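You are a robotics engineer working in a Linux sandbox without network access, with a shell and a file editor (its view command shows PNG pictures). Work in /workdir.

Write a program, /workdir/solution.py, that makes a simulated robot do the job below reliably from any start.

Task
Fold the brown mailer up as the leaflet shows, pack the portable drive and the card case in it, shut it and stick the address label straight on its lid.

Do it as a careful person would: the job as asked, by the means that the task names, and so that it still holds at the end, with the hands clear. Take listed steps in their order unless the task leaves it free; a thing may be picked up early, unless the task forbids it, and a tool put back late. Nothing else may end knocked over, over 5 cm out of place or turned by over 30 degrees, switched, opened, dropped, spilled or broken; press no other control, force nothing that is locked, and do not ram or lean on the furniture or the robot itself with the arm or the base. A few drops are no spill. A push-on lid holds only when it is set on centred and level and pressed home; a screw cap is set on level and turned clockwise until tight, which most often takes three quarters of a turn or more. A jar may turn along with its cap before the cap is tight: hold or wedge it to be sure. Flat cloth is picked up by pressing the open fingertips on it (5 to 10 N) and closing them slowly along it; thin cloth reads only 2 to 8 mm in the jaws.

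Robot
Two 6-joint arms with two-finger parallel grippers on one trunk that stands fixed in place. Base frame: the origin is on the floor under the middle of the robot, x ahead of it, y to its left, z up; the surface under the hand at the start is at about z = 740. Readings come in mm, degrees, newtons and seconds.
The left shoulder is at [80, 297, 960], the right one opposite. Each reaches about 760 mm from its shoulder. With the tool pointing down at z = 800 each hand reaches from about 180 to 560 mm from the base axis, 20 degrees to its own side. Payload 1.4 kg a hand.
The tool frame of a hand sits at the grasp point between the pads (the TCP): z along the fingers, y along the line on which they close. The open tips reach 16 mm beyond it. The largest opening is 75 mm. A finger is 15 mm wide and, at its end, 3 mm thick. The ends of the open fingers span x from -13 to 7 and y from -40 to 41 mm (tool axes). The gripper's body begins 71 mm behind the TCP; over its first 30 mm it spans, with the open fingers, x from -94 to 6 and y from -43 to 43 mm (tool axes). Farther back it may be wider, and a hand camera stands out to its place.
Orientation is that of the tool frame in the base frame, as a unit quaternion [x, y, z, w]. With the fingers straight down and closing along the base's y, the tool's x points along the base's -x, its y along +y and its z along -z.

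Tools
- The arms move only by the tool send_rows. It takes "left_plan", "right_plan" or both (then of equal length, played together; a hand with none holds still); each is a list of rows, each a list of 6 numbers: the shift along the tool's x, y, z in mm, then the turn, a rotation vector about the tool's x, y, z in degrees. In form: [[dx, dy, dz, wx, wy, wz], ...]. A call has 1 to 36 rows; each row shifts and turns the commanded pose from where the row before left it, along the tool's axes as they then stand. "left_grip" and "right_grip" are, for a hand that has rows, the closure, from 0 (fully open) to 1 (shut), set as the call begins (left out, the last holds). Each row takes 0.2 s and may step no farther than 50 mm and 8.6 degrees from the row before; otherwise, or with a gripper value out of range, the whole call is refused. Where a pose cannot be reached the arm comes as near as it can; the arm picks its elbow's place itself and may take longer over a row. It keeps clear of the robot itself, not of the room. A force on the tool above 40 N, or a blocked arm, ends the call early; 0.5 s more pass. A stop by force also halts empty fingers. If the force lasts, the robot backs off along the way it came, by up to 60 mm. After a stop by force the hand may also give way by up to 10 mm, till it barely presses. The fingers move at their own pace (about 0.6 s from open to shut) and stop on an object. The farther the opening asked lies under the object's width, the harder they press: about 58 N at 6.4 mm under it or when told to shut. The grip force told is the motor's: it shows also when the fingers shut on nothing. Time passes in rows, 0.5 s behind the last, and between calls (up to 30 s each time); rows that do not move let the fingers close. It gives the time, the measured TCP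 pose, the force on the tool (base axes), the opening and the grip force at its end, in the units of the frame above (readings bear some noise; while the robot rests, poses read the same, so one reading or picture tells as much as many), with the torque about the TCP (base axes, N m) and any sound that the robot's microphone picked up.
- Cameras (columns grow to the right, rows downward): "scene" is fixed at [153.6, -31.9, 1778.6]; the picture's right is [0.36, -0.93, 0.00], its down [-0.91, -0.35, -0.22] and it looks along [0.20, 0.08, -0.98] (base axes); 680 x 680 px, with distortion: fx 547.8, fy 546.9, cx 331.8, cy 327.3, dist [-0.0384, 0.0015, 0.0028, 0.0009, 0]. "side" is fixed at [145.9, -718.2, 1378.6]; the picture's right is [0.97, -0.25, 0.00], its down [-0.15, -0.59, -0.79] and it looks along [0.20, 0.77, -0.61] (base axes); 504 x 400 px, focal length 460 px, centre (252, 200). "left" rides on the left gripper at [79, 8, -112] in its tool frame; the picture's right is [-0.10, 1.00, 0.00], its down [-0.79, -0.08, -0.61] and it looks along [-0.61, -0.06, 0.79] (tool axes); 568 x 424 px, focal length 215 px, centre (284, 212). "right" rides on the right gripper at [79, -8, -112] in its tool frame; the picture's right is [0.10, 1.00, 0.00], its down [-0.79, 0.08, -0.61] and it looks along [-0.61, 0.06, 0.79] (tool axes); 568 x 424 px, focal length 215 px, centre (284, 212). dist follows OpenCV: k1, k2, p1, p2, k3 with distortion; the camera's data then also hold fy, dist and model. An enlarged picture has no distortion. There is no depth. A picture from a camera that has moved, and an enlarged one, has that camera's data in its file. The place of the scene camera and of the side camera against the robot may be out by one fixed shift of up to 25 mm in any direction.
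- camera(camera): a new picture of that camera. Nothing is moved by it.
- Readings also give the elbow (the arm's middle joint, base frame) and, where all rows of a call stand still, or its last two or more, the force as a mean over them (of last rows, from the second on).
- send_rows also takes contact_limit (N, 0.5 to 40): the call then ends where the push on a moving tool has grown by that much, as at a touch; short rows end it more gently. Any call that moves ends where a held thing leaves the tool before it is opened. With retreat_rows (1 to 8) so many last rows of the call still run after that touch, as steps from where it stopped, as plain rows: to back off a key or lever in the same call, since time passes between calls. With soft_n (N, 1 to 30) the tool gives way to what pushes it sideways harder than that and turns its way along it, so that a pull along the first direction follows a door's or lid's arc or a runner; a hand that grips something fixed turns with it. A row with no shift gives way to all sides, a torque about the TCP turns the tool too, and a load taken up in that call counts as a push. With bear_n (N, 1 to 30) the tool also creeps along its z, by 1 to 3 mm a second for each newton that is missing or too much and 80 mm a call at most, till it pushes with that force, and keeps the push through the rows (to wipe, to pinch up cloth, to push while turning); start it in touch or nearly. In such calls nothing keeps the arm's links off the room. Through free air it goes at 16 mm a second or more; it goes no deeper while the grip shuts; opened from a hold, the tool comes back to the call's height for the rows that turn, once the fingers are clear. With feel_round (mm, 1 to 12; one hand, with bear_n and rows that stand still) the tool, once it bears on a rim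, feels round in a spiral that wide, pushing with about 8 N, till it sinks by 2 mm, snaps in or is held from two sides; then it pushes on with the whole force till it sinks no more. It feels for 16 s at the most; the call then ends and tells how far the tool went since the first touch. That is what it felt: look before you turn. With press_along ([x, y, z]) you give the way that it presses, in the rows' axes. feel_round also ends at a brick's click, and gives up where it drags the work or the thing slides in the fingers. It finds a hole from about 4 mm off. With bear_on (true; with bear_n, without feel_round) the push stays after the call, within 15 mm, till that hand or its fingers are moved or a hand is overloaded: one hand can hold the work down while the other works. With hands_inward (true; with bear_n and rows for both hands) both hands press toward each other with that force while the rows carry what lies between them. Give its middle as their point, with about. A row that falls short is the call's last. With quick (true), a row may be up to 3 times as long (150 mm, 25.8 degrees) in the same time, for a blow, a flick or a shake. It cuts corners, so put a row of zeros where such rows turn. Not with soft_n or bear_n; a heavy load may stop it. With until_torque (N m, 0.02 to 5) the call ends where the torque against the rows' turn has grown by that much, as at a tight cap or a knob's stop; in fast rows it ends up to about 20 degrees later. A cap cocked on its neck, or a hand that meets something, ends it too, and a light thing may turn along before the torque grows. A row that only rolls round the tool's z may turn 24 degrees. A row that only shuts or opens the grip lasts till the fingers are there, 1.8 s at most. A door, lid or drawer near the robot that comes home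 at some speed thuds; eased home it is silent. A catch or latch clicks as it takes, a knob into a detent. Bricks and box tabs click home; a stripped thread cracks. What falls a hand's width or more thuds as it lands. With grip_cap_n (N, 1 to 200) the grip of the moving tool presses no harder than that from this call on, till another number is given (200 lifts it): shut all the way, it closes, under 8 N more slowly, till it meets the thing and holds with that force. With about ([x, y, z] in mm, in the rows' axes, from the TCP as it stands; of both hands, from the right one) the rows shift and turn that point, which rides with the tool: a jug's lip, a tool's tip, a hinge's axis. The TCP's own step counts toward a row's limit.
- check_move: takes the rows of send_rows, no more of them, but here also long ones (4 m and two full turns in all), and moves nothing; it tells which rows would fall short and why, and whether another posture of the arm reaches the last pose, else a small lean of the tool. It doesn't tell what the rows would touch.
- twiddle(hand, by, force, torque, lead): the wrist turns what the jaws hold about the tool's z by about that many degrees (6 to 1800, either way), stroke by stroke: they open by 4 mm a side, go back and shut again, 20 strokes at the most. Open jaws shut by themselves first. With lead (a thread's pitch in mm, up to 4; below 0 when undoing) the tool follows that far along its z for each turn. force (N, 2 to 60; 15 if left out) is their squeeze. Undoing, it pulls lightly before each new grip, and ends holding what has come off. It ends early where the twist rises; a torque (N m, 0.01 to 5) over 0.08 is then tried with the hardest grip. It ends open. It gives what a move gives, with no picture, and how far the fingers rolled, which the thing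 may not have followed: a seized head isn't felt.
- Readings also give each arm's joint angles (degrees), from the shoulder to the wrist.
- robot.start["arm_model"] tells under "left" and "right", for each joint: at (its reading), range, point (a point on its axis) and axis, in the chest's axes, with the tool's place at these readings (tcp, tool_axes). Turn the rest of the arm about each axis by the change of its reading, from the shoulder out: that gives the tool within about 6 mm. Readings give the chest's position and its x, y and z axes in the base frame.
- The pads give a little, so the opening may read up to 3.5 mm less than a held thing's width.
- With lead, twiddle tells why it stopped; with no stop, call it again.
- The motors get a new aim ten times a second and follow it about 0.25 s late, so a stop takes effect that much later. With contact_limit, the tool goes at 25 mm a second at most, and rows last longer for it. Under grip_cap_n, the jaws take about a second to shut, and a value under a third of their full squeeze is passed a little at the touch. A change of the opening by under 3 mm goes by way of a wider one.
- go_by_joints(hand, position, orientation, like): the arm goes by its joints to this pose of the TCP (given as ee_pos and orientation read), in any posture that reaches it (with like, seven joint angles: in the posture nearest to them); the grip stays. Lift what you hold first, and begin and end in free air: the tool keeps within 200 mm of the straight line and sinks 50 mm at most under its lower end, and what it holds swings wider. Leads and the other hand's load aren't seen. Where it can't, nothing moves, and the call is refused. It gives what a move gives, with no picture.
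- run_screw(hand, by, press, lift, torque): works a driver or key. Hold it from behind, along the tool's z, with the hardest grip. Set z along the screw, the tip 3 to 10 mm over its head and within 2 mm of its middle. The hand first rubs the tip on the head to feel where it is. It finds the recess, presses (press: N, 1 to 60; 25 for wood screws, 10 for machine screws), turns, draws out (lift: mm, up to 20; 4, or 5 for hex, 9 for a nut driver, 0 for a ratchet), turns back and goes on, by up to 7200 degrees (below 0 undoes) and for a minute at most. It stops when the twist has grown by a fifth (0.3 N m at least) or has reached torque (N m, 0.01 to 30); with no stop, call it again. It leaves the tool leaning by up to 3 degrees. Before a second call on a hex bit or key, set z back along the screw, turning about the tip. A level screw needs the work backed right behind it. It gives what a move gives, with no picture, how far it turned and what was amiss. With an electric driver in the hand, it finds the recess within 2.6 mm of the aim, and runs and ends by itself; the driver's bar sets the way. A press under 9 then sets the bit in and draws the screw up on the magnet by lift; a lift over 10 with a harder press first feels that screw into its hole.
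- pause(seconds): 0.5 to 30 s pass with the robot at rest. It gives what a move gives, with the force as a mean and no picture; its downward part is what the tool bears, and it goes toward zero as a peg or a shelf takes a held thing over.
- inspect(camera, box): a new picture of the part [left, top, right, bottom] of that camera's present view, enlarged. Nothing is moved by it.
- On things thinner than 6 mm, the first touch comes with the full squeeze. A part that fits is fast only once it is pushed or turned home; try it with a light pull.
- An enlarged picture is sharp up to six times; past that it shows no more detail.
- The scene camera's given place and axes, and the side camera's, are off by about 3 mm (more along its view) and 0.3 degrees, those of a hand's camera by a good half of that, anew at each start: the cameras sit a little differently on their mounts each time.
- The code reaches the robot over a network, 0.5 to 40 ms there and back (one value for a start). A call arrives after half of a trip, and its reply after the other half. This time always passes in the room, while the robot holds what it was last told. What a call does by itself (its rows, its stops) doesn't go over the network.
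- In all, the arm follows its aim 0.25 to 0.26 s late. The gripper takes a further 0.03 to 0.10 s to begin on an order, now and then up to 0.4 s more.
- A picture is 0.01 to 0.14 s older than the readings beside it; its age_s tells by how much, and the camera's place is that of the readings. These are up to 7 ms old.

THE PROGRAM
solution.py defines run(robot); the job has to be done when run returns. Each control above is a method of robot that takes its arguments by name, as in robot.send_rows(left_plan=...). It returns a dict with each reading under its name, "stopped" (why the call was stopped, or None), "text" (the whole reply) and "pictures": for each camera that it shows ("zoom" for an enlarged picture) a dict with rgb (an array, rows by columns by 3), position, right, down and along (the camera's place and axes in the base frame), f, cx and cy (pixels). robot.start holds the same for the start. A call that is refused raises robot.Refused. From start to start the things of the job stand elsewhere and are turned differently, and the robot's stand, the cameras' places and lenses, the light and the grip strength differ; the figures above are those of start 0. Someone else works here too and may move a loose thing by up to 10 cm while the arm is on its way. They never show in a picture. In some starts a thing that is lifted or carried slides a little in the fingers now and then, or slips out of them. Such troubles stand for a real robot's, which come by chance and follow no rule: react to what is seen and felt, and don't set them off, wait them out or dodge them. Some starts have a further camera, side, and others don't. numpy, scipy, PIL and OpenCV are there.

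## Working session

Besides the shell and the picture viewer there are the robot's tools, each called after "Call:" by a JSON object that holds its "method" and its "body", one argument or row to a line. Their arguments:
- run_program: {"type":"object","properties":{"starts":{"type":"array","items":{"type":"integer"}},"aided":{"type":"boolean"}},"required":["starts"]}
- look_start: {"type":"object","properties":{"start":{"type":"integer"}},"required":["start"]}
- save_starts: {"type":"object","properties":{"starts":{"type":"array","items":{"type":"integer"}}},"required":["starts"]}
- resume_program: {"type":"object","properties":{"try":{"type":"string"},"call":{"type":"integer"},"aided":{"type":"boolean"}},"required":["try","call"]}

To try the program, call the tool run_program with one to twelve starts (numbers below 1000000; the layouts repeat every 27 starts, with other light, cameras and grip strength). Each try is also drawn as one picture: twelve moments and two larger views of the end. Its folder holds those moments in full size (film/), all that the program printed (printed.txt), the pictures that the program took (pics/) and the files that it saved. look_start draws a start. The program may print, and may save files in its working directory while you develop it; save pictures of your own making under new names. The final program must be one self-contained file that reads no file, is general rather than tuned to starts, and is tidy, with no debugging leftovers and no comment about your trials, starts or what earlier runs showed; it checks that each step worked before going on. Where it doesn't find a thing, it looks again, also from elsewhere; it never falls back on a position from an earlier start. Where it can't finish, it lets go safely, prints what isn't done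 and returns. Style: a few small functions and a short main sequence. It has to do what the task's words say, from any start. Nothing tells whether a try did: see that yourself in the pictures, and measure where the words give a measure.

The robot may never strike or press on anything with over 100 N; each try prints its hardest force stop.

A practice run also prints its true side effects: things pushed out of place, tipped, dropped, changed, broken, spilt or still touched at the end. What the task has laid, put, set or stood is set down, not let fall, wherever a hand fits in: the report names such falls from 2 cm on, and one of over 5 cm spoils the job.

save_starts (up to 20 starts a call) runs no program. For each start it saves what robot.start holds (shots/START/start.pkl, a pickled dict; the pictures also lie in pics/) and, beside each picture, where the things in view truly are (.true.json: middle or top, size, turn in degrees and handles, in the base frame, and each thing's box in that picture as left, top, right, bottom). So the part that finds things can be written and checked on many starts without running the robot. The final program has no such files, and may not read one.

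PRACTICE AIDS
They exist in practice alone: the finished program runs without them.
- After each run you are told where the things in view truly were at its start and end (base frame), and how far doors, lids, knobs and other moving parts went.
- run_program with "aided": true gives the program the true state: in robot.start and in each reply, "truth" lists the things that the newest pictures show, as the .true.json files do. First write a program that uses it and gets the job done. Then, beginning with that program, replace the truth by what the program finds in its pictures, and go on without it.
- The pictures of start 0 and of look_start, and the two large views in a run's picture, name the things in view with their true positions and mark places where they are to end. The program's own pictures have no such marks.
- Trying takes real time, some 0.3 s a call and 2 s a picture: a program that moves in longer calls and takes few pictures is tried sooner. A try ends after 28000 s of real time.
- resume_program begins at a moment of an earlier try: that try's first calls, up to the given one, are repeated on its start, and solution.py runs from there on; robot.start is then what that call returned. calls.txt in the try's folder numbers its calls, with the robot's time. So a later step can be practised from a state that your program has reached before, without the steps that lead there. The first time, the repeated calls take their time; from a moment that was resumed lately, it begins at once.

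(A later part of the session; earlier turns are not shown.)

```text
truly, at the start (base frame, mm): brown mailer middle [270.0, -78.0, 741.0], turned -103.0 degrees; portable drive middle [247.0, 194.0, 749.0], turned -140.0 degrees; brown mailer inside top [274.0, -79.0, 743.0], turned -103.0 degrees; card case middle [506.0, 100.0, 748.0], turned -31.0 degrees; address label middle [460.0, -423.0, 815.0], turned -70.0 degrees; brown mailer left outer wall middle [299.0, 48.0, 741.0], turned to 0.0 degrees (shut 90.0, open 0.0); brown mailer left wall top middle [307.0, 82.0, 741.0], turned to 0.0 degrees (shut 90.0, open 0.0); brown mailer left front ear middle [208.0, 62.0, 741.0], turned to -0.0 degrees (shut 90.0, open 0.0); brown mailer left inner wall middle [315.0, 116.0, 741.0], turned to 0.0 degrees (shut 90.0, open 0.0); brown mailer left back ear middle [387.0, 20.0, 741.0], turned to 0.0 degrees (shut 90.0, open 0.0); brown mailer front wall middle [180.0, -57.0, 741.0], turned to 0.0 degrees (shut 90.0, open 0.0); brown mailer right back ear middle [332.0, -218.0, 741.0], turned to 0.0 degrees (shut 90.0, open 0.0); brown mailer right outer wall middle [241.0, -205.0, 741.0], turned to 0.0 degrees (shut 90.0, open 0.0); brown mailer right wall top middle [233.0, -239.0, 741.0], turned to 0.0 degrees (shut 90.0, open 0.0); brown mailer back wall middle [361.0, -99.0, 741.0], turned to -0.0 degrees (shut 90.0, open 0.0); brown mailer right lid wing middle [426.0, -227.0, 741.0], turned to 0.0 degrees (shut 90.0, open 0.0)
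truly, at the end (base frame, mm): brown mailer middle [492.0, -27.0, 741.0], turned -79.0 degrees; portable drive middle [499.0, -50.0, 752.0], turned -168.0 degrees; brown mailer inside top [496.0, -27.0, 743.0], turned -79.0 degrees; card case middle [490.0, 8.0, 751.0], turned 12.0 degrees; address label middle [497.0, -48.0, 805.0], turned -80.0 degrees; brown mailer right wall top middle [510.0, -121.0, 805.0], turned to 79.0 degrees (shut 90.0, open 0.0); brown mailer left wall top middle [474.0, 66.0, 805.0], turned to 85.0 degrees (shut 90.0, open 0.0); brown mailer right front ear middle [474.0, -128.0, 774.0], turned to 89.5 degrees (shut 90.0, open 0.0); label feeder middle [496.0, -409.0, 777.0], turned -70.0 degrees; brown mailer right outer wall middle [511.0, -124.0, 773.0], turned to 89.7 degrees (shut 90.0, open 0.0); brown mailer left outer wall middle [474.0, 69.0, 773.0], turned to 89.6 degrees (shut 90.0, open 0.0); brown mailer right inner wall middle [510.0, -117.0, 775.0], turned to 100.2 degrees (shut 90.0, open 0.0); brown mailer left back ear middle [507.0, 72.0, 771.0], turned to 89.6 degrees (shut 90.0, open 0.0); brown mailer left inner wall middle [475.0, 62.0, 774.0], turned to 94.3 degrees (shut 90.0, open 0.0); brown mailer right lid wing middle [508.0, -108.0, 779.0], turned to 101.0 degrees (shut 90.0, open 0.0); brown mailer left lid wing middle [477.0, 54.0, 779.0], turned to 100.9 degrees (shut 90.0, open 0.0)
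truly, parts that move: brown mailer left outer wall turns from 90 (shut) to 0 (open) degrees: 0 at the start, -0.1 to 90.4 on the way, 89.6 at the end; brown mailer left wall top turns from 90 (shut) to 0 (open) degrees: 0 at the start, -1.9 to 89.2 on the way, 85 at the end; brown mailer left front ear turns from 90 (shut) to 0 (open) degrees: -0 at the start, -17 to 135.5 on the way, 89.5 at the end; brown mailer left inner wall turns from 90 (shut) to 0 (open) degrees: 0 at the start, -0.1 to 110.2 on the way, 94.3 at the end; brown mailer left back ear turns from 90 (shut) to 0 (open) degrees: 0 at the start, -13.1 to 133.5 on the way, 89.6 at the end; brown mailer front wall turns from 90 (shut) to 0 (open) degrees: 0 at the start, 0 to 142.4 on the way, 84.3 at the end; brown mailer right back ear turns from 90 (shut) to 0 (open) degrees: 0 at the start, -13.1 to 138 on the way, 89.6 at the end; brown mailer right outer wall turns from 90 (shut) to 0 (open) degrees: 0 at the start, -0.9 to 91.8 on the way, 89.7 at the end
Backing off, as the jaws missed the drive.
done: calls 1088 t=1701 real 1836 cpu 67

start 142: the program ran to its end; ended at 1709 s after 1144 calls; force stops 0; side effects: none; picture: runs/091_start142/film.png
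truly, at the start (base frame, mm): brown mailer middle [273.0, -30.0, 741.0], turned -56.0 degrees; portable drive middle [301.0, 253.0, 749.0], turned -35.0 degrees; brown mailer inside top [277.0, -28.0, 743.0], turned -56.0 degrees; card case middle [461.0, 330.0, 748.0], turned -52.0 degrees; address label middle [419.0, -412.0, 815.0], turned -104.0 degrees; brown mailer right outer wall middle [345.0, -138.0, 741.0], turned to 0.0 degrees (shut 90.0, open 0.0); brown mailer right front ear middle [265.0, -183.0, 741.0], turned to -0.0 degrees (shut 90.0, open 0.0); brown mailer right wall top middle [364.0, -167.0, 741.0], turned to 0.0 degrees (shut 90.0, open 0.0); brown mailer left back ear middle [282.0, 123.0, 741.0], turned to 0.0 degrees (shut 90.0, open 0.0); brown mailer right inner wall middle [383.0, -196.0, 741.0], turned to 0.0 degrees (shut 90.0, open 0.0); brown mailer left lid wing middle [367.0, 165.0, 741.0], turned to 0.0 degrees (shut 90.0, open 0.0); brown mailer front wall middle [196.0, -81.0, 741.0], turned to 0.0 degrees (shut 90.0, open 0.0); brown mailer right back ear middle [417.0, -81.0, 741.0], turned to 0.0 degrees (shut 90.0, open 0.0); brown mailer left outer wall middle [201.0, 79.0, 741.0], turned to 0.0 degrees (shut 90.0, open 0.0); brown mailer back wall middle [351.0, 22.0, 741.0], turned to -0.0 degrees (shut 90.0, open 0.0); brown mailer left wall top middle [182.0, 108.0, 741.0], turned to 0.0 degrees (shut 90.0, open 0.0)
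truly, at the end (base frame, mm): brown mailer middle [490.0, -17.0, 741.0], turned -78.0 degrees; portable drive middle [502.0, -40.0, 752.0], turned 11.0 degrees; brown mailer inside top [494.0, -16.0, 743.0], turned -78.0 degrees; card case middle [460.0, 14.0, 751.0], turned 11.0 degrees; address label middle [493.0, -35.0, 813.0], turned -79.0 degrees; brown mailer left wall top middle [470.0, 77.0, 805.0], turned to 89.7 degrees (shut 90.0, open 0.0); brown mailer right wall top middle [509.0, -110.0, 805.0], turned to 80.3 degrees (shut 90.0, open 0.0); brown mailer right front ear middle [473.0, -117.0, 774.0], turned to 89.5 degrees (shut 90.0, open 0.0); brown mailer left outer wall middle [470.0, 80.0, 773.0], turned to 89.6 degrees (shut 90.0, open 0.0); brown mailer left back ear middle [503.0, 83.0, 771.0], turned to 89.6 degrees (shut 90.0, open 0.0); brown mailer right outer wall middle [510.0, -113.0, 773.0], turned to 89.6 degrees (shut 90.0, open 0.0); brown mailer left lid wing middle [470.0, 64.0, 788.0], turned to 100.1 degrees (shut 90.0, open 0.0); brown mailer right lid wing middle [504.0, -98.0, 788.0], turned to 100.3 degrees (shut 90.0, open 0.0); brown mailer left inner wall middle [471.0, 73.0, 774.0], turned to 89.6 degrees (shut 90.0, open 0.0); brown mailer right inner wall middle [508.0, -106.0, 775.0], turned to 98.9 degrees (shut 90.0, open 0.0); brown mailer left front ear middle [434.0, 69.0, 774.0], turned to 89.5 degrees (shut 90.0, open 0.0)
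truly, parts that move: brown mailer right outer wall turns from 90 (shut) to 0 (open) degrees: 0 at the start, -1.7 to 90.6 on the way, 89.6 at the end; brown mailer right front ear turns from 90 (shut) to 0 (open) degrees: -0 at the start, -25 to 135.5 on the way, 89.5 at the end; brown mailer right wall top turns from 90 (shut) to 0 (open) degrees: 0 at the start, -4.5 to 82.8 on the way, 80.3 at the end; brown mailer left back ear turns from 90 (shut) to 0 (open) degrees: 0 at the start, -15 to 137 on the way, 89.6 at the end; brown mailer right inner wall turns from 90 (shut) to 0 (open) degrees: 0 at the start, 0 to 124.2 on the way, 98.9 at the end; brown mailer left lid wing turns from 90 (shut) to 0 (open) degrees: 0 at the start, -26 to 168.9 on the way, 100.1 at the end; brown mailer front wall turns from 90 (shut) to 0 (open) degrees: 0 at the start, 0 to 145.3 on the way, 84.4 at the end; brown mailer right back ear turns from 90 (shut) to 0 (open) degrees: 0 at the start, -15 to 133.4 on the way, 89.6 at the end
Backing off, as stopped in row 8 (left hand): the held thing left the tool; the commanded pose is now the measured one.
Backing off, as stopped in row 20 (left hand): the held thing left the tool; the commanded pose is now the measured one.
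done: calls 1144 t=1708 real 1821 cpu 72

start 136: the program ran to its end; ended at 1498 s after 973 calls; force stops 0; side effects: none; picture: runs/091_start136/film.png
truly, at the start (base frame, mm): brown mailer middle [344.0, -11.0, 741.0], turned -120.0 degrees; portable drive middle [437.0, 258.0, 749.0], turned 163.0 degrees; brown mailer inside top [347.0, -13.0, 743.0], turned -120.0 degrees; card case middle [556.0, 289.0, 748.0], turned 151.0 degrees; address label middle [480.0, -385.0, 815.0], turned -72.0 degrees; brown mailer right outer wall middle [278.0, -123.0, 741.0], turned to 0.0 degrees (shut 90.0, open 0.0); brown mailer right wall top middle [261.0, -153.0, 741.0], turned to 0.0 degrees (shut 90.0, open 0.0); brown mailer right back ear middle [361.0, -163.0, 741.0], turned to 0.0 degrees (shut 90.0, open 0.0); brown mailer right inner wall middle [243.0, -183.0, 741.0], turned to 0.0 degrees (shut 90.0, open 0.0); brown mailer right front ear middle [203.0, -70.0, 741.0], turned to -0.0 degrees (shut 90.0, open 0.0); brown mailer back wall middle [424.0, -58.0, 741.0], turned to -0.0 degrees (shut 90.0, open 0.0); brown mailer right lid wing middle [448.0, -200.0, 741.0], turned to 0.0 degrees (shut 90.0, open 0.0); brown mailer front wall middle [264.0, 36.0, 741.0], turned to 0.0 degrees (shut 90.0, open 0.0); brown mailer lid middle [503.0, -104.0, 741.0], turned to -0.0 degrees (shut 90.0, open 0.0); brown mailer left back ear middle [485.0, 49.0, 741.0], turned to 0.0 degrees (shut 90.0, open 0.0); brown mailer left outer wall middle [409.0, 102.0, 741.0], turned to 0.0 degrees (shut 90.0, open 0.0)
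truly, at the end (base frame, mm): brown mailer middle [491.0, -28.0, 741.0], turned -79.0 degrees; portable drive middle [503.0, -53.0, 752.0], turned -167.0 degrees; brown mailer inside top [495.0, -27.0, 743.0], turned -79.0 degrees; card case middle [491.0, 5.0, 751.0], turned -169.0 degrees; address label middle [494.0, -45.0, 804.0], turned -80.0 degrees; label feeder middle [516.0, -374.0, 777.0], turned -72.0 degrees; brown mailer right wall top middle [510.0, -121.0, 805.0], turned to 79.1 degrees (shut 90.0, open 0.0); brown mailer left wall top middle [473.0, 65.0, 805.0], turned to 83.1 degrees (shut 90.0, open 0.0); brown mailer right front ear middle [474.0, -129.0, 774.0], turned to 89.5 degrees (shut 90.0, open 0.0); brown mailer right outer wall middle [511.0, -124.0, 773.0], turned to 89.7 degrees (shut 90.0, open 0.0); brown mailer right inner wall middle [510.0, -117.0, 775.0], turned to 100.2 degrees (shut 90.0, open 0.0); brown mailer left outer wall middle [472.0, 69.0, 773.0], turned to 89.6 degrees (shut 90.0, open 0.0); brown mailer left back ear middle [505.0, 72.0, 771.0], turned to 89.6 degrees (shut 90.0, open 0.0); brown mailer right lid wing middle [508.0, -109.0, 779.0], turned to 101.3 degrees (shut 90.0, open 0.0); brown mailer left inner wall middle [473.0, 62.0, 774.0], turned to 96.2 degrees (shut 90.0, open 0.0); brown mailer left lid wing middle [475.0, 53.0, 779.0], turned to 100.7 degrees (shut 90.0, open 0.0)
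truly, parts that move: brown mailer right outer wall turns from 90 (shut) to 0 (open) degrees: 0 at the start, -2.3 to 91 on the way, 89.7 at the end; brown mailer right wall top turns from 90 (shut) to 0 (open) degrees: 0 at the start, -0.2 to 81.7 on the way, 79.1 at the end; brown mailer right back ear turns from 90 (shut) to 0 (open) degrees: 0 at the start, -15.7 to 136.6 on the way, 89.6 at the end; brown mailer right inner wall turns from 90 (shut) to 0 (open) degrees: 0 at the start, 0 to 126.7 on the way, 100.2 at the end; brown mailer right front ear turns from 90 (shut) to 0 (open) degrees: -0 at the start, -20.7 to 136.1 on the way, 89.5 at the end; brown mailer back wall turns from 90 (shut) to 0 (open) degrees: -0 at the start, -0.1 to 100.8 on the way, 91.2 at the end; brown mailer right lid wing turns from 90 (shut) to 0 (open) degrees: 0 at the start, 0 to 169.5 on the way, 101.3 at the end; brown mailer front wall turns from 90 (shut) to 0 (open) degrees: 0 at the start, 0 to 143.8 on the way, 84 at the end
done: calls 973 t=1498 real 1595 cpu 59

start 151: the program ran to its end; ended at 1718 s after 1108 calls; force stops 0; side effects: none; picture: runs/091_start151/film.png
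truly, at the start (base frame, mm): brown mailer middle [317.0, 56.0, 741.0], turned -92.0 degrees; portable drive middle [606.0, 262.0, 749.0], turned -62.0 degrees; brown mailer inside top [321.0, 56.0, 743.0], turned -92.0 degrees; card case middle [496.0, 349.0, 748.0], turned -157.0 degrees; address label middle [505.0, -278.0, 815.0], turned -106.0 degrees; brown mailer right front ear middle [222.0, -64.0, 741.0], turned to -0.0 degrees (shut 90.0, open 0.0); brown mailer right outer wall middle [314.0, -74.0, 741.0], turned to 0.0 degrees (shut 90.0, open 0.0); brown mailer right wall top middle [313.0, -109.0, 741.0], turned to 0.0 degrees (shut 90.0, open 0.0); brown mailer right inner wall middle [312.0, -143.0, 741.0], turned to 0.0 degrees (shut 90.0, open 0.0); brown mailer front wall middle [224.0, 59.0, 741.0], turned to 0.0 degrees (shut 90.0, open 0.0); brown mailer right back ear middle [405.0, -69.0, 741.0], turned to 0.0 degrees (shut 90.0, open 0.0); brown mailer left outer wall middle [321.0, 186.0, 741.0], turned to 0.0 degrees (shut 90.0, open 0.0); brown mailer left front ear middle [229.0, 181.0, 741.0], turned to -0.0 degrees (shut 90.0, open 0.0); brown mailer left wall top middle [321.0, 221.0, 741.0], turned to 0.0 degrees (shut 90.0, open 0.0); brown mailer left inner wall middle [322.0, 255.0, 741.0], turned to 0.0 degrees (shut 90.0, open 0.0); brown mailer back wall middle [410.0, 54.0, 741.0], turned to -0.0 degrees (shut 90.0, open 0.0)
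truly, at the end (base frame, mm): brown mailer middle [494.0, -19.0, 741.0], turned -79.0 degrees; brown mailer inside top [498.0, -18.0, 743.0], turned -79.0 degrees; card case middle [493.0, 17.0, 751.0], turned -170.0 degrees; address label middle [506.0, -36.0, 804.0], turned -79.0 degrees; label feeder middle [542.0, -289.0, 777.0], turned -106.0 degrees; brown mailer right wall top middle [512.0, -113.0, 805.0], turned to 85.1 degrees (shut 90.0, open 0.0); brown mailer left wall top middle [476.0, 74.0, 805.0], turned to 87.7 degrees (shut 90.0, open 0.0); brown mailer right front ear middle [476.0, -120.0, 774.0], turned to 89.5 degrees (shut 90.0, open 0.0); brown mailer right outer wall middle [513.0, -116.0, 773.0], turned to 89.6 degrees (shut 90.0, open 0.0); brown mailer right inner wall middle [511.0, -109.0, 774.0], turned to 94.2 degrees (shut 90.0, open 0.0); brown mailer left outer wall middle [475.0, 77.0, 773.0], turned to 89.6 degrees (shut 90.0, open 0.0); brown mailer left back ear middle [509.0, 80.0, 771.0], turned to 89.6 degrees (shut 90.0, open 0.0); brown mailer right lid wing middle [510.0, -100.0, 779.0], turned to 100.5 degrees (shut 90.0, open 0.0); brown mailer left inner wall middle [477.0, 70.0, 774.0], turned to 91.6 degrees (shut 90.0, open 0.0); brown mailer left lid wing middle [478.0, 62.0, 779.0], turned to 100.4 degrees (shut 90.0, open 0.0); brown mailer left front ear middle [439.0, 67.0, 774.0], turned to 89.5 degrees (shut 90.0, open 0.0)
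truly, parts that move: brown mailer right front ear turns from 90 (shut) to 0 (open) degrees: -0 at the start, -19.6 to 137.4 on the way, 89.5 at the end; brown mailer right outer wall turns from 90 (shut) to 0 (open) degrees: 0 at the start, -1.9 to 91.5 on the way, 89.6 at the end; brown mailer right wall top turns from 90 (shut) to 0 (open) degrees: 0 at the start, -0.6 to 87.8 on the way, 85.1 at the end; brown mailer right inner wall turns from 90 (shut) to 0 (open) degrees: 0 at the start, 0 to 119.8 on the way, 94.2 at the end; brown mailer front wall turns from 90 (shut) to 0 (open) degrees: 0 at the start, 0 to 143.4 on the way, 84.3 at the end; brown mailer right back ear turns from 90 (shut) to 0 (open) degrees: 0 at the start, -13.8 to 138.1 on the way, 89.6 at the end; brown mailer left outer wall turns from 90 (shut) to 0 (open) degrees: 0 at the start, -0.1 to 90.4 on the way, 89.6 at the end; brown mailer left front ear turns from 90 (shut) to 0 (open) degrees: -0 at the start, -19.6 to 138.6 on the way, 89.5 at the end
done: calls 1108 t=1717 real 1784 cpu 69

start 149: the program ran to its end; ended at 1554 s after 963 calls; force stops 0; side effects: none; picture: runs/091_start149/film.png
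truly, at the start (base frame, mm): brown mailer middle [462.0, -17.0, 741.0], turned -87.0 degrees; portable drive middle [465.0, 260.0, 749.0], turned 18.0 degrees; brown mailer inside top [466.0, -17.0, 743.0], turned -87.0 degrees; card case middle [666.0, 205.0, 748.0], turned -58.0 degrees; address label middle [607.0, -422.0, 815.0], turned -118.0 degrees; brown mailer right front ear middle [377.0, -144.0, 741.0], turned to -0.0 degrees (shut 90.0, open 0.0); brown mailer front wall middle [369.0, -22.0, 741.0], turned to 0.0 degrees (shut 90.0, open 0.0); brown mailer right outer wall middle [469.0, -147.0, 741.0], turned to 0.0 degrees (shut 90.0, open 0.0); brown mailer right wall top middle [471.0, -182.0, 741.0], turned to 0.0 degrees (shut 90.0, open 0.0); brown mailer right inner wall middle [473.0, -216.0, 741.0], turned to 0.0 degrees (shut 90.0, open 0.0); brown mailer left front ear middle [364.0, 100.0, 741.0], turned to -0.0 degrees (shut 90.0, open 0.0); brown mailer right back ear middle [560.0, -134.0, 741.0], turned to 0.0 degrees (shut 90.0, open 0.0); brown mailer back wall middle [555.0, -12.0, 741.0], turned to -0.0 degrees (shut 90.0, open 0.0); brown mailer left outer wall middle [455.0, 113.0, 741.0], turned to 0.0 degrees (shut 90.0, open 0.0); brown mailer left wall top middle [453.0, 148.0, 741.0], turned to 0.0 degrees (shut 90.0, open 0.0); brown mailer left back ear middle [547.0, 110.0, 741.0], turned to 0.0 degrees (shut 90.0, open 0.0)
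truly, at the end (base frame, mm): brown mailer middle [493.0, -28.0, 741.0], turned -78.0 degrees; portable drive middle [506.0, -52.0, 752.0], turned 11.0 degrees; brown mailer inside top [497.0, -27.0, 743.0], turned -78.0 degrees; card case middle [496.0, 9.0, 751.0], turned 5.0 degrees; address label middle [497.0, -46.0, 804.0], turned -79.0 degrees; brown mailer right wall top middle [512.0, -121.0, 805.0], turned to 83.1 degrees (shut 90.0, open 0.0); brown mailer left wall top middle [474.0, 65.0, 805.0], turned to 88.2 degrees (shut 90.0, open 0.0); brown mailer right front ear middle [476.0, -129.0, 774.0], turned to 89.5 degrees (shut 90.0, open 0.0); brown mailer right outer wall middle [513.0, -124.0, 773.0], turned to 89.6 degrees (shut 90.0, open 0.0); brown mailer right inner wall middle [511.0, -117.0, 774.0], turned to 96.2 degrees (shut 90.0, open 0.0); brown mailer left outer wall middle [473.0, 69.0, 773.0], turned to 89.6 degrees (shut 90.0, open 0.0); brown mailer left back ear middle [506.0, 72.0, 771.0], turned to 89.6 degrees (shut 90.0, open 0.0); brown mailer right lid wing middle [510.0, -109.0, 779.0], turned to 100.5 degrees (shut 90.0, open 0.0); brown mailer left inner wall middle [474.0, 62.0, 774.0], turned to 91.2 degrees (shut 90.0, open 0.0); brown mailer left lid wing middle [476.0, 53.0, 779.0], turned to 100.5 degrees (shut 90.0, open 0.0); brown mailer left front ear middle [437.0, 58.0, 774.0], turned to 89.5 degrees (shut 90.0, open 0.0)
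truly, parts that move: brown mailer right front ear turns from 90 (shut) to 0 (open) degrees: -0 at the start, -10 to 139.6 on the way, 89.5 at the end; brown mailer front wall turns from 90 (shut) to 0 (open) degrees: 0 at the start, 0 to 139.7 on the way, 84.4 at the end; brown mailer right outer wall turns from 90 (shut) to 0 (open) degrees: 0 at the start, -3.7 to 91.5 on the way, 89.6 at the end; brown mailer right wall top turns from 90 (shut) to 0 (open) degrees: 0 at the start, -3.5 to 85.4 on the way, 83.1 at the end; brown mailer right inner wall turns from 90 (shut) to 0 (open) degrees: 0 at the start, 0 to 121.4 on the way, 96.2 at the end; brown mailer left front ear turns from 90 (shut) to 0 (open) degrees: -0 at the start, -10 to 132.6 on the way, 89.5 at the end; brown mailer right back ear turns from 90 (shut) to 0 (open) degrees: 0 at the start, -14.5 to 134.9 on the way, 89.6 at the end; brown mailer back wall turns from 90 (shut) to 0 (open) degrees: -0 at the start, -0.1 to 101.5 on the way, 91.1 at the end
done: calls 963 t=1554 real 1690 cpu 61

start 160: the program ran to its end; ended at 1556 s after 996 calls; force stops 0; side effects: none; picture: runs/091_start160/film.png
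truly, at the start (base frame, mm): brown mailer middle [283.0, -102.0, 741.0], turned -69.0 degrees; portable drive middle [305.0, 259.0, 749.0], turned -114.0 degrees; brown mailer inside top [287.0, -100.0, 743.0], turned -69.0 degrees; card case middle [430.0, 191.0, 748.0], turned -58.0 degrees; address label middle [393.0, -465.0, 815.0], turned -115.0 degrees; brown mailer left wall top middle [224.0, 52.0, 741.0], turned to 0.0 degrees (shut 90.0, open 0.0); brown mailer left outer wall middle [236.0, 20.0, 741.0], turned to 0.0 degrees (shut 90.0, open 0.0); brown mailer left inner wall middle [211.0, 84.0, 741.0], turned to 0.0 degrees (shut 90.0, open 0.0); brown mailer left back ear middle [325.0, 46.0, 741.0], turned to 0.0 degrees (shut 90.0, open 0.0); brown mailer left front ear middle [153.0, -20.0, 741.0], turned to -0.0 degrees (shut 90.0, open 0.0); brown mailer left lid wing middle [416.0, 68.0, 741.0], turned to 0.0 degrees (shut 90.0, open 0.0); brown mailer right outer wall middle [330.0, -223.0, 741.0], turned to 0.0 degrees (shut 90.0, open 0.0); brown mailer back wall middle [370.0, -68.0, 741.0], turned to -0.0 degrees (shut 90.0, open 0.0); brown mailer right front ear middle [241.0, -249.0, 741.0], turned to -0.0 degrees (shut 90.0, open 0.0); brown mailer right wall top middle [342.0, -255.0, 741.0], turned to 0.0 degrees (shut 90.0, open 0.0); brown mailer front wall middle [196.0, -135.0, 741.0], turned to 0.0 degrees (shut 90.0, open 0.0)
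truly, at the end (base frame, mm): brown mailer middle [494.0, -25.0, 741.0], turned -79.0 degrees; portable drive middle [506.0, -51.0, 752.0], turned -167.0 degrees; brown mailer inside top [498.0, -24.0, 743.0], turned -79.0 degrees; card case middle [491.0, 13.0, 751.0], turned 11.0 degrees; address label middle [501.0, -48.0, 804.0], turned -80.0 degrees; brown mailer left wall top middle [475.0, 68.0, 805.0], turned to 82.4 degrees (shut 90.0, open 0.0); brown mailer right wall top middle [512.0, -118.0, 805.0], turned to 79.1 degrees (shut 90.0, open 0.0); brown mailer right front ear middle [476.0, -126.0, 774.0], turned to 89.5 degrees (shut 90.0, open 0.0); brown mailer left outer wall middle [475.0, 72.0, 773.0], turned to 89.6 degrees (shut 90.0, open 0.0); brown mailer right outer wall middle [513.0, -122.0, 773.0], turned to 89.7 degrees (shut 90.0, open 0.0); brown mailer left back ear middle [508.0, 75.0, 771.0], turned to 89.6 degrees (shut 90.0, open 0.0); brown mailer left inner wall middle [476.0, 65.0, 774.0], turned to 96.9 degrees (shut 90.0, open 0.0); brown mailer right inner wall middle [512.0, -115.0, 775.0], turned to 100.2 degrees (shut 90.0, open 0.0); brown mailer left lid wing middle [478.0, 56.0, 779.0], turned to 100.7 degrees (shut 90.0, open 0.0); brown mailer left front ear middle [439.0, 61.0, 774.0], turned to 89.5 degrees (shut 90.0, open 0.0); brown mailer right lid wing middle [510.0, -106.0, 779.0], turned to 101.0 degrees (shut 90.0, open 0.0)
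truly, parts that move: brown mailer left wall top turns from 90 (shut) to 0 (open) degrees: 0 at the start, -5 to 84.5 on the way, 82.4 at the end; brown mailer left outer wall turns from 90 (shut) to 0 (open) degrees: 0 at the start, 0 to 90.6 on the way, 89.6 at the end; brown mailer left inner wall turns from 90 (shut) to 0 (open) degrees: 0 at the start, -0.1 to 135.9 on the way, 96.9 at the end; brown mailer left back ear turns from 90 (shut) to 0 (open) degrees: 0 at the start, -12.9 to 133.7 on the way, 89.6 at the end; brown mailer left front ear turns from 90 (shut) to 0 (open) degrees: -0 at the start, -21.4 to 136.2 on the way, 89.5 at the end; brown mailer left lid wing turns from 90 (shut) to 0 (open) degrees: 0 at the start, -26.1 to 169.6 on the way, 100.7 at the end; brown mailer right outer wall turns from 90 (shut) to 0 (open) degrees: 0 at the start, -1.5 to 91.1 on the way, 89.7 at the end; brown mailer back wall turns from 90 (shut) to 0 (open) degrees: -0 at the start, -0.1 to 100.1 on the way, 91.1 at the end
Backing off, as stopped in row 17 (left hand): the held thing left the tool; the commanded pose is now the measured one.
done: calls 996 t=1556 real 1648 cpu 62

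start 137: the program ran to its end; ended at 1591 s after 1046 calls; force stops 0; side effects: none; picture: runs/091_start137/film.png
truly, at the start (base frame, mm): brown mailer middle [403.0, 4.0, 741.0], turned -114.0 degrees; portable drive middle [400.0, 346.0, 749.0], turned -39.0 degrees; brown mailer inside top [407.0, 2.0, 743.0], turned -114.0 degrees; card case middle [639.0, 327.0, 748.0], turned -47.0 degrees; address label middle [447.0, -313.0, 815.0], turned -59.0 degrees; purple receipt tray middle [385.0, -530.0, 757.0], turned 0.0 degrees; brown mailer left front ear middle [368.0, 153.0, 741.0], turned to -0.0 degrees (shut 90.0, open 0.0); brown mailer front wall middle [318.0, 41.0, 741.0], turned to 0.0 degrees (shut 90.0, open 0.0); yellow tab middle [335.0, -686.0, 751.0], turned -90.0 degrees; brown mailer left outer wall middle [455.0, 123.0, 741.0], turned to 0.0 degrees (shut 90.0, open 0.0); label feeder middle [479.0, -293.0, 777.0], turned -59.0 degrees; brown mailer left wall top middle [469.0, 155.0, 741.0], turned to 0.0 degrees (shut 90.0, open 0.0); white receipt tray middle [570.0, -530.0, 757.0], turned 0.0 degrees; brown mailer left inner wall middle [483.0, 186.0, 741.0], turned to 0.0 degrees (shut 90.0, open 0.0); brown mailer right front ear middle [270.0, -71.0, 741.0], turned to -0.0 degrees (shut 90.0, open 0.0); green tab middle [335.0, -762.0, 751.0], turned -90.0 degrees
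truly, at the end (base frame, mm): brown mailer middle [494.0, -23.0, 741.0], turned -79.0 degrees; portable drive middle [507.0, -47.0, 752.0], turned 12.0 degrees; brown mailer inside top [498.0, -22.0, 743.0], turned -79.0 degrees; card case middle [493.0, 10.0, 751.0], turned 8.0 degrees; address label middle [500.0, -42.0, 804.0], turned -78.0 degrees; label feeder middle [479.0, -293.0, 777.0], turned -59.0 degrees; brown mailer right wall top middle [512.0, -117.0, 805.0], turned to 82.2 degrees (shut 90.0, open 0.0); brown mailer left wall top middle [475.0, 70.0, 805.0], turned to 81.3 degrees (shut 90.0, open 0.0); brown mailer right front ear middle [476.0, -124.0, 774.0], turned to 89.5 degrees (shut 90.0, open 0.0); brown mailer right outer wall middle [513.0, -120.0, 773.0], turned to 89.6 degrees (shut 90.0, open 0.0); brown mailer left outer wall middle [474.0, 73.0, 773.0], turned to 89.6 degrees (shut 90.0, open 0.0); brown mailer right inner wall middle [512.0, -113.0, 774.0], turned to 97.1 degrees (shut 90.0, open 0.0); brown mailer left back ear middle [508.0, 77.0, 771.0], turned to 89.6 degrees (shut 90.0, open 0.0); brown mailer left inner wall middle [476.0, 66.0, 775.0], turned to 98.0 degrees (shut 90.0, open 0.0); brown mailer right lid wing middle [510.0, -103.0, 779.0], turned to 103.0 degrees (shut 90.0, open 0.0); brown mailer left lid wing middle [478.0, 58.0, 779.0], turned to 100.3 degrees (shut 90.0, open 0.0)
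truly, parts that move: brown mailer left front ear turns from 90 (shut) to 0 (open) degrees: -0 at the start, -20.7 to 139.5 on the way, 89.5 at the end; brown mailer front wall turns from 90 (shut) to 0 (open) degrees: 0 at the start, 0 to 143.8 on the way, 84 at the end; brown mailer left outer wall turns from 90 (shut) to 0 (open) degrees: 0 at the start, 0 to 90.4 on the way, 89.6 at the end; brown mailer left wall top turns from 90 (shut) to 0 (open) degrees: 0 at the start, -3 to 88.5 on the way, 81.3 at the end; brown mailer left inner wall turns from 90 (shut) to 0 (open) degrees: 0 at the start, 0 to 110.6 on the way, 98 at the end; brown mailer right front ear turns from 90 (shut) to 0 (open) degrees: -0 at the start, -20.7 to 137.4 on the way, 89.5 at the end; brown mailer right inner wall turns from 90 (shut) to 0 (open) degrees: 0 at the start, 0 to 120.2 on the way, 97.1 at the end; brown mailer right wall top turns from 90 (shut) to 0 (open) degrees: 0 at the start, -2.4 to 84.2 on the way, 82.2 at the end
done: calls 1046 t=1590 real 1736 cpu 66
```

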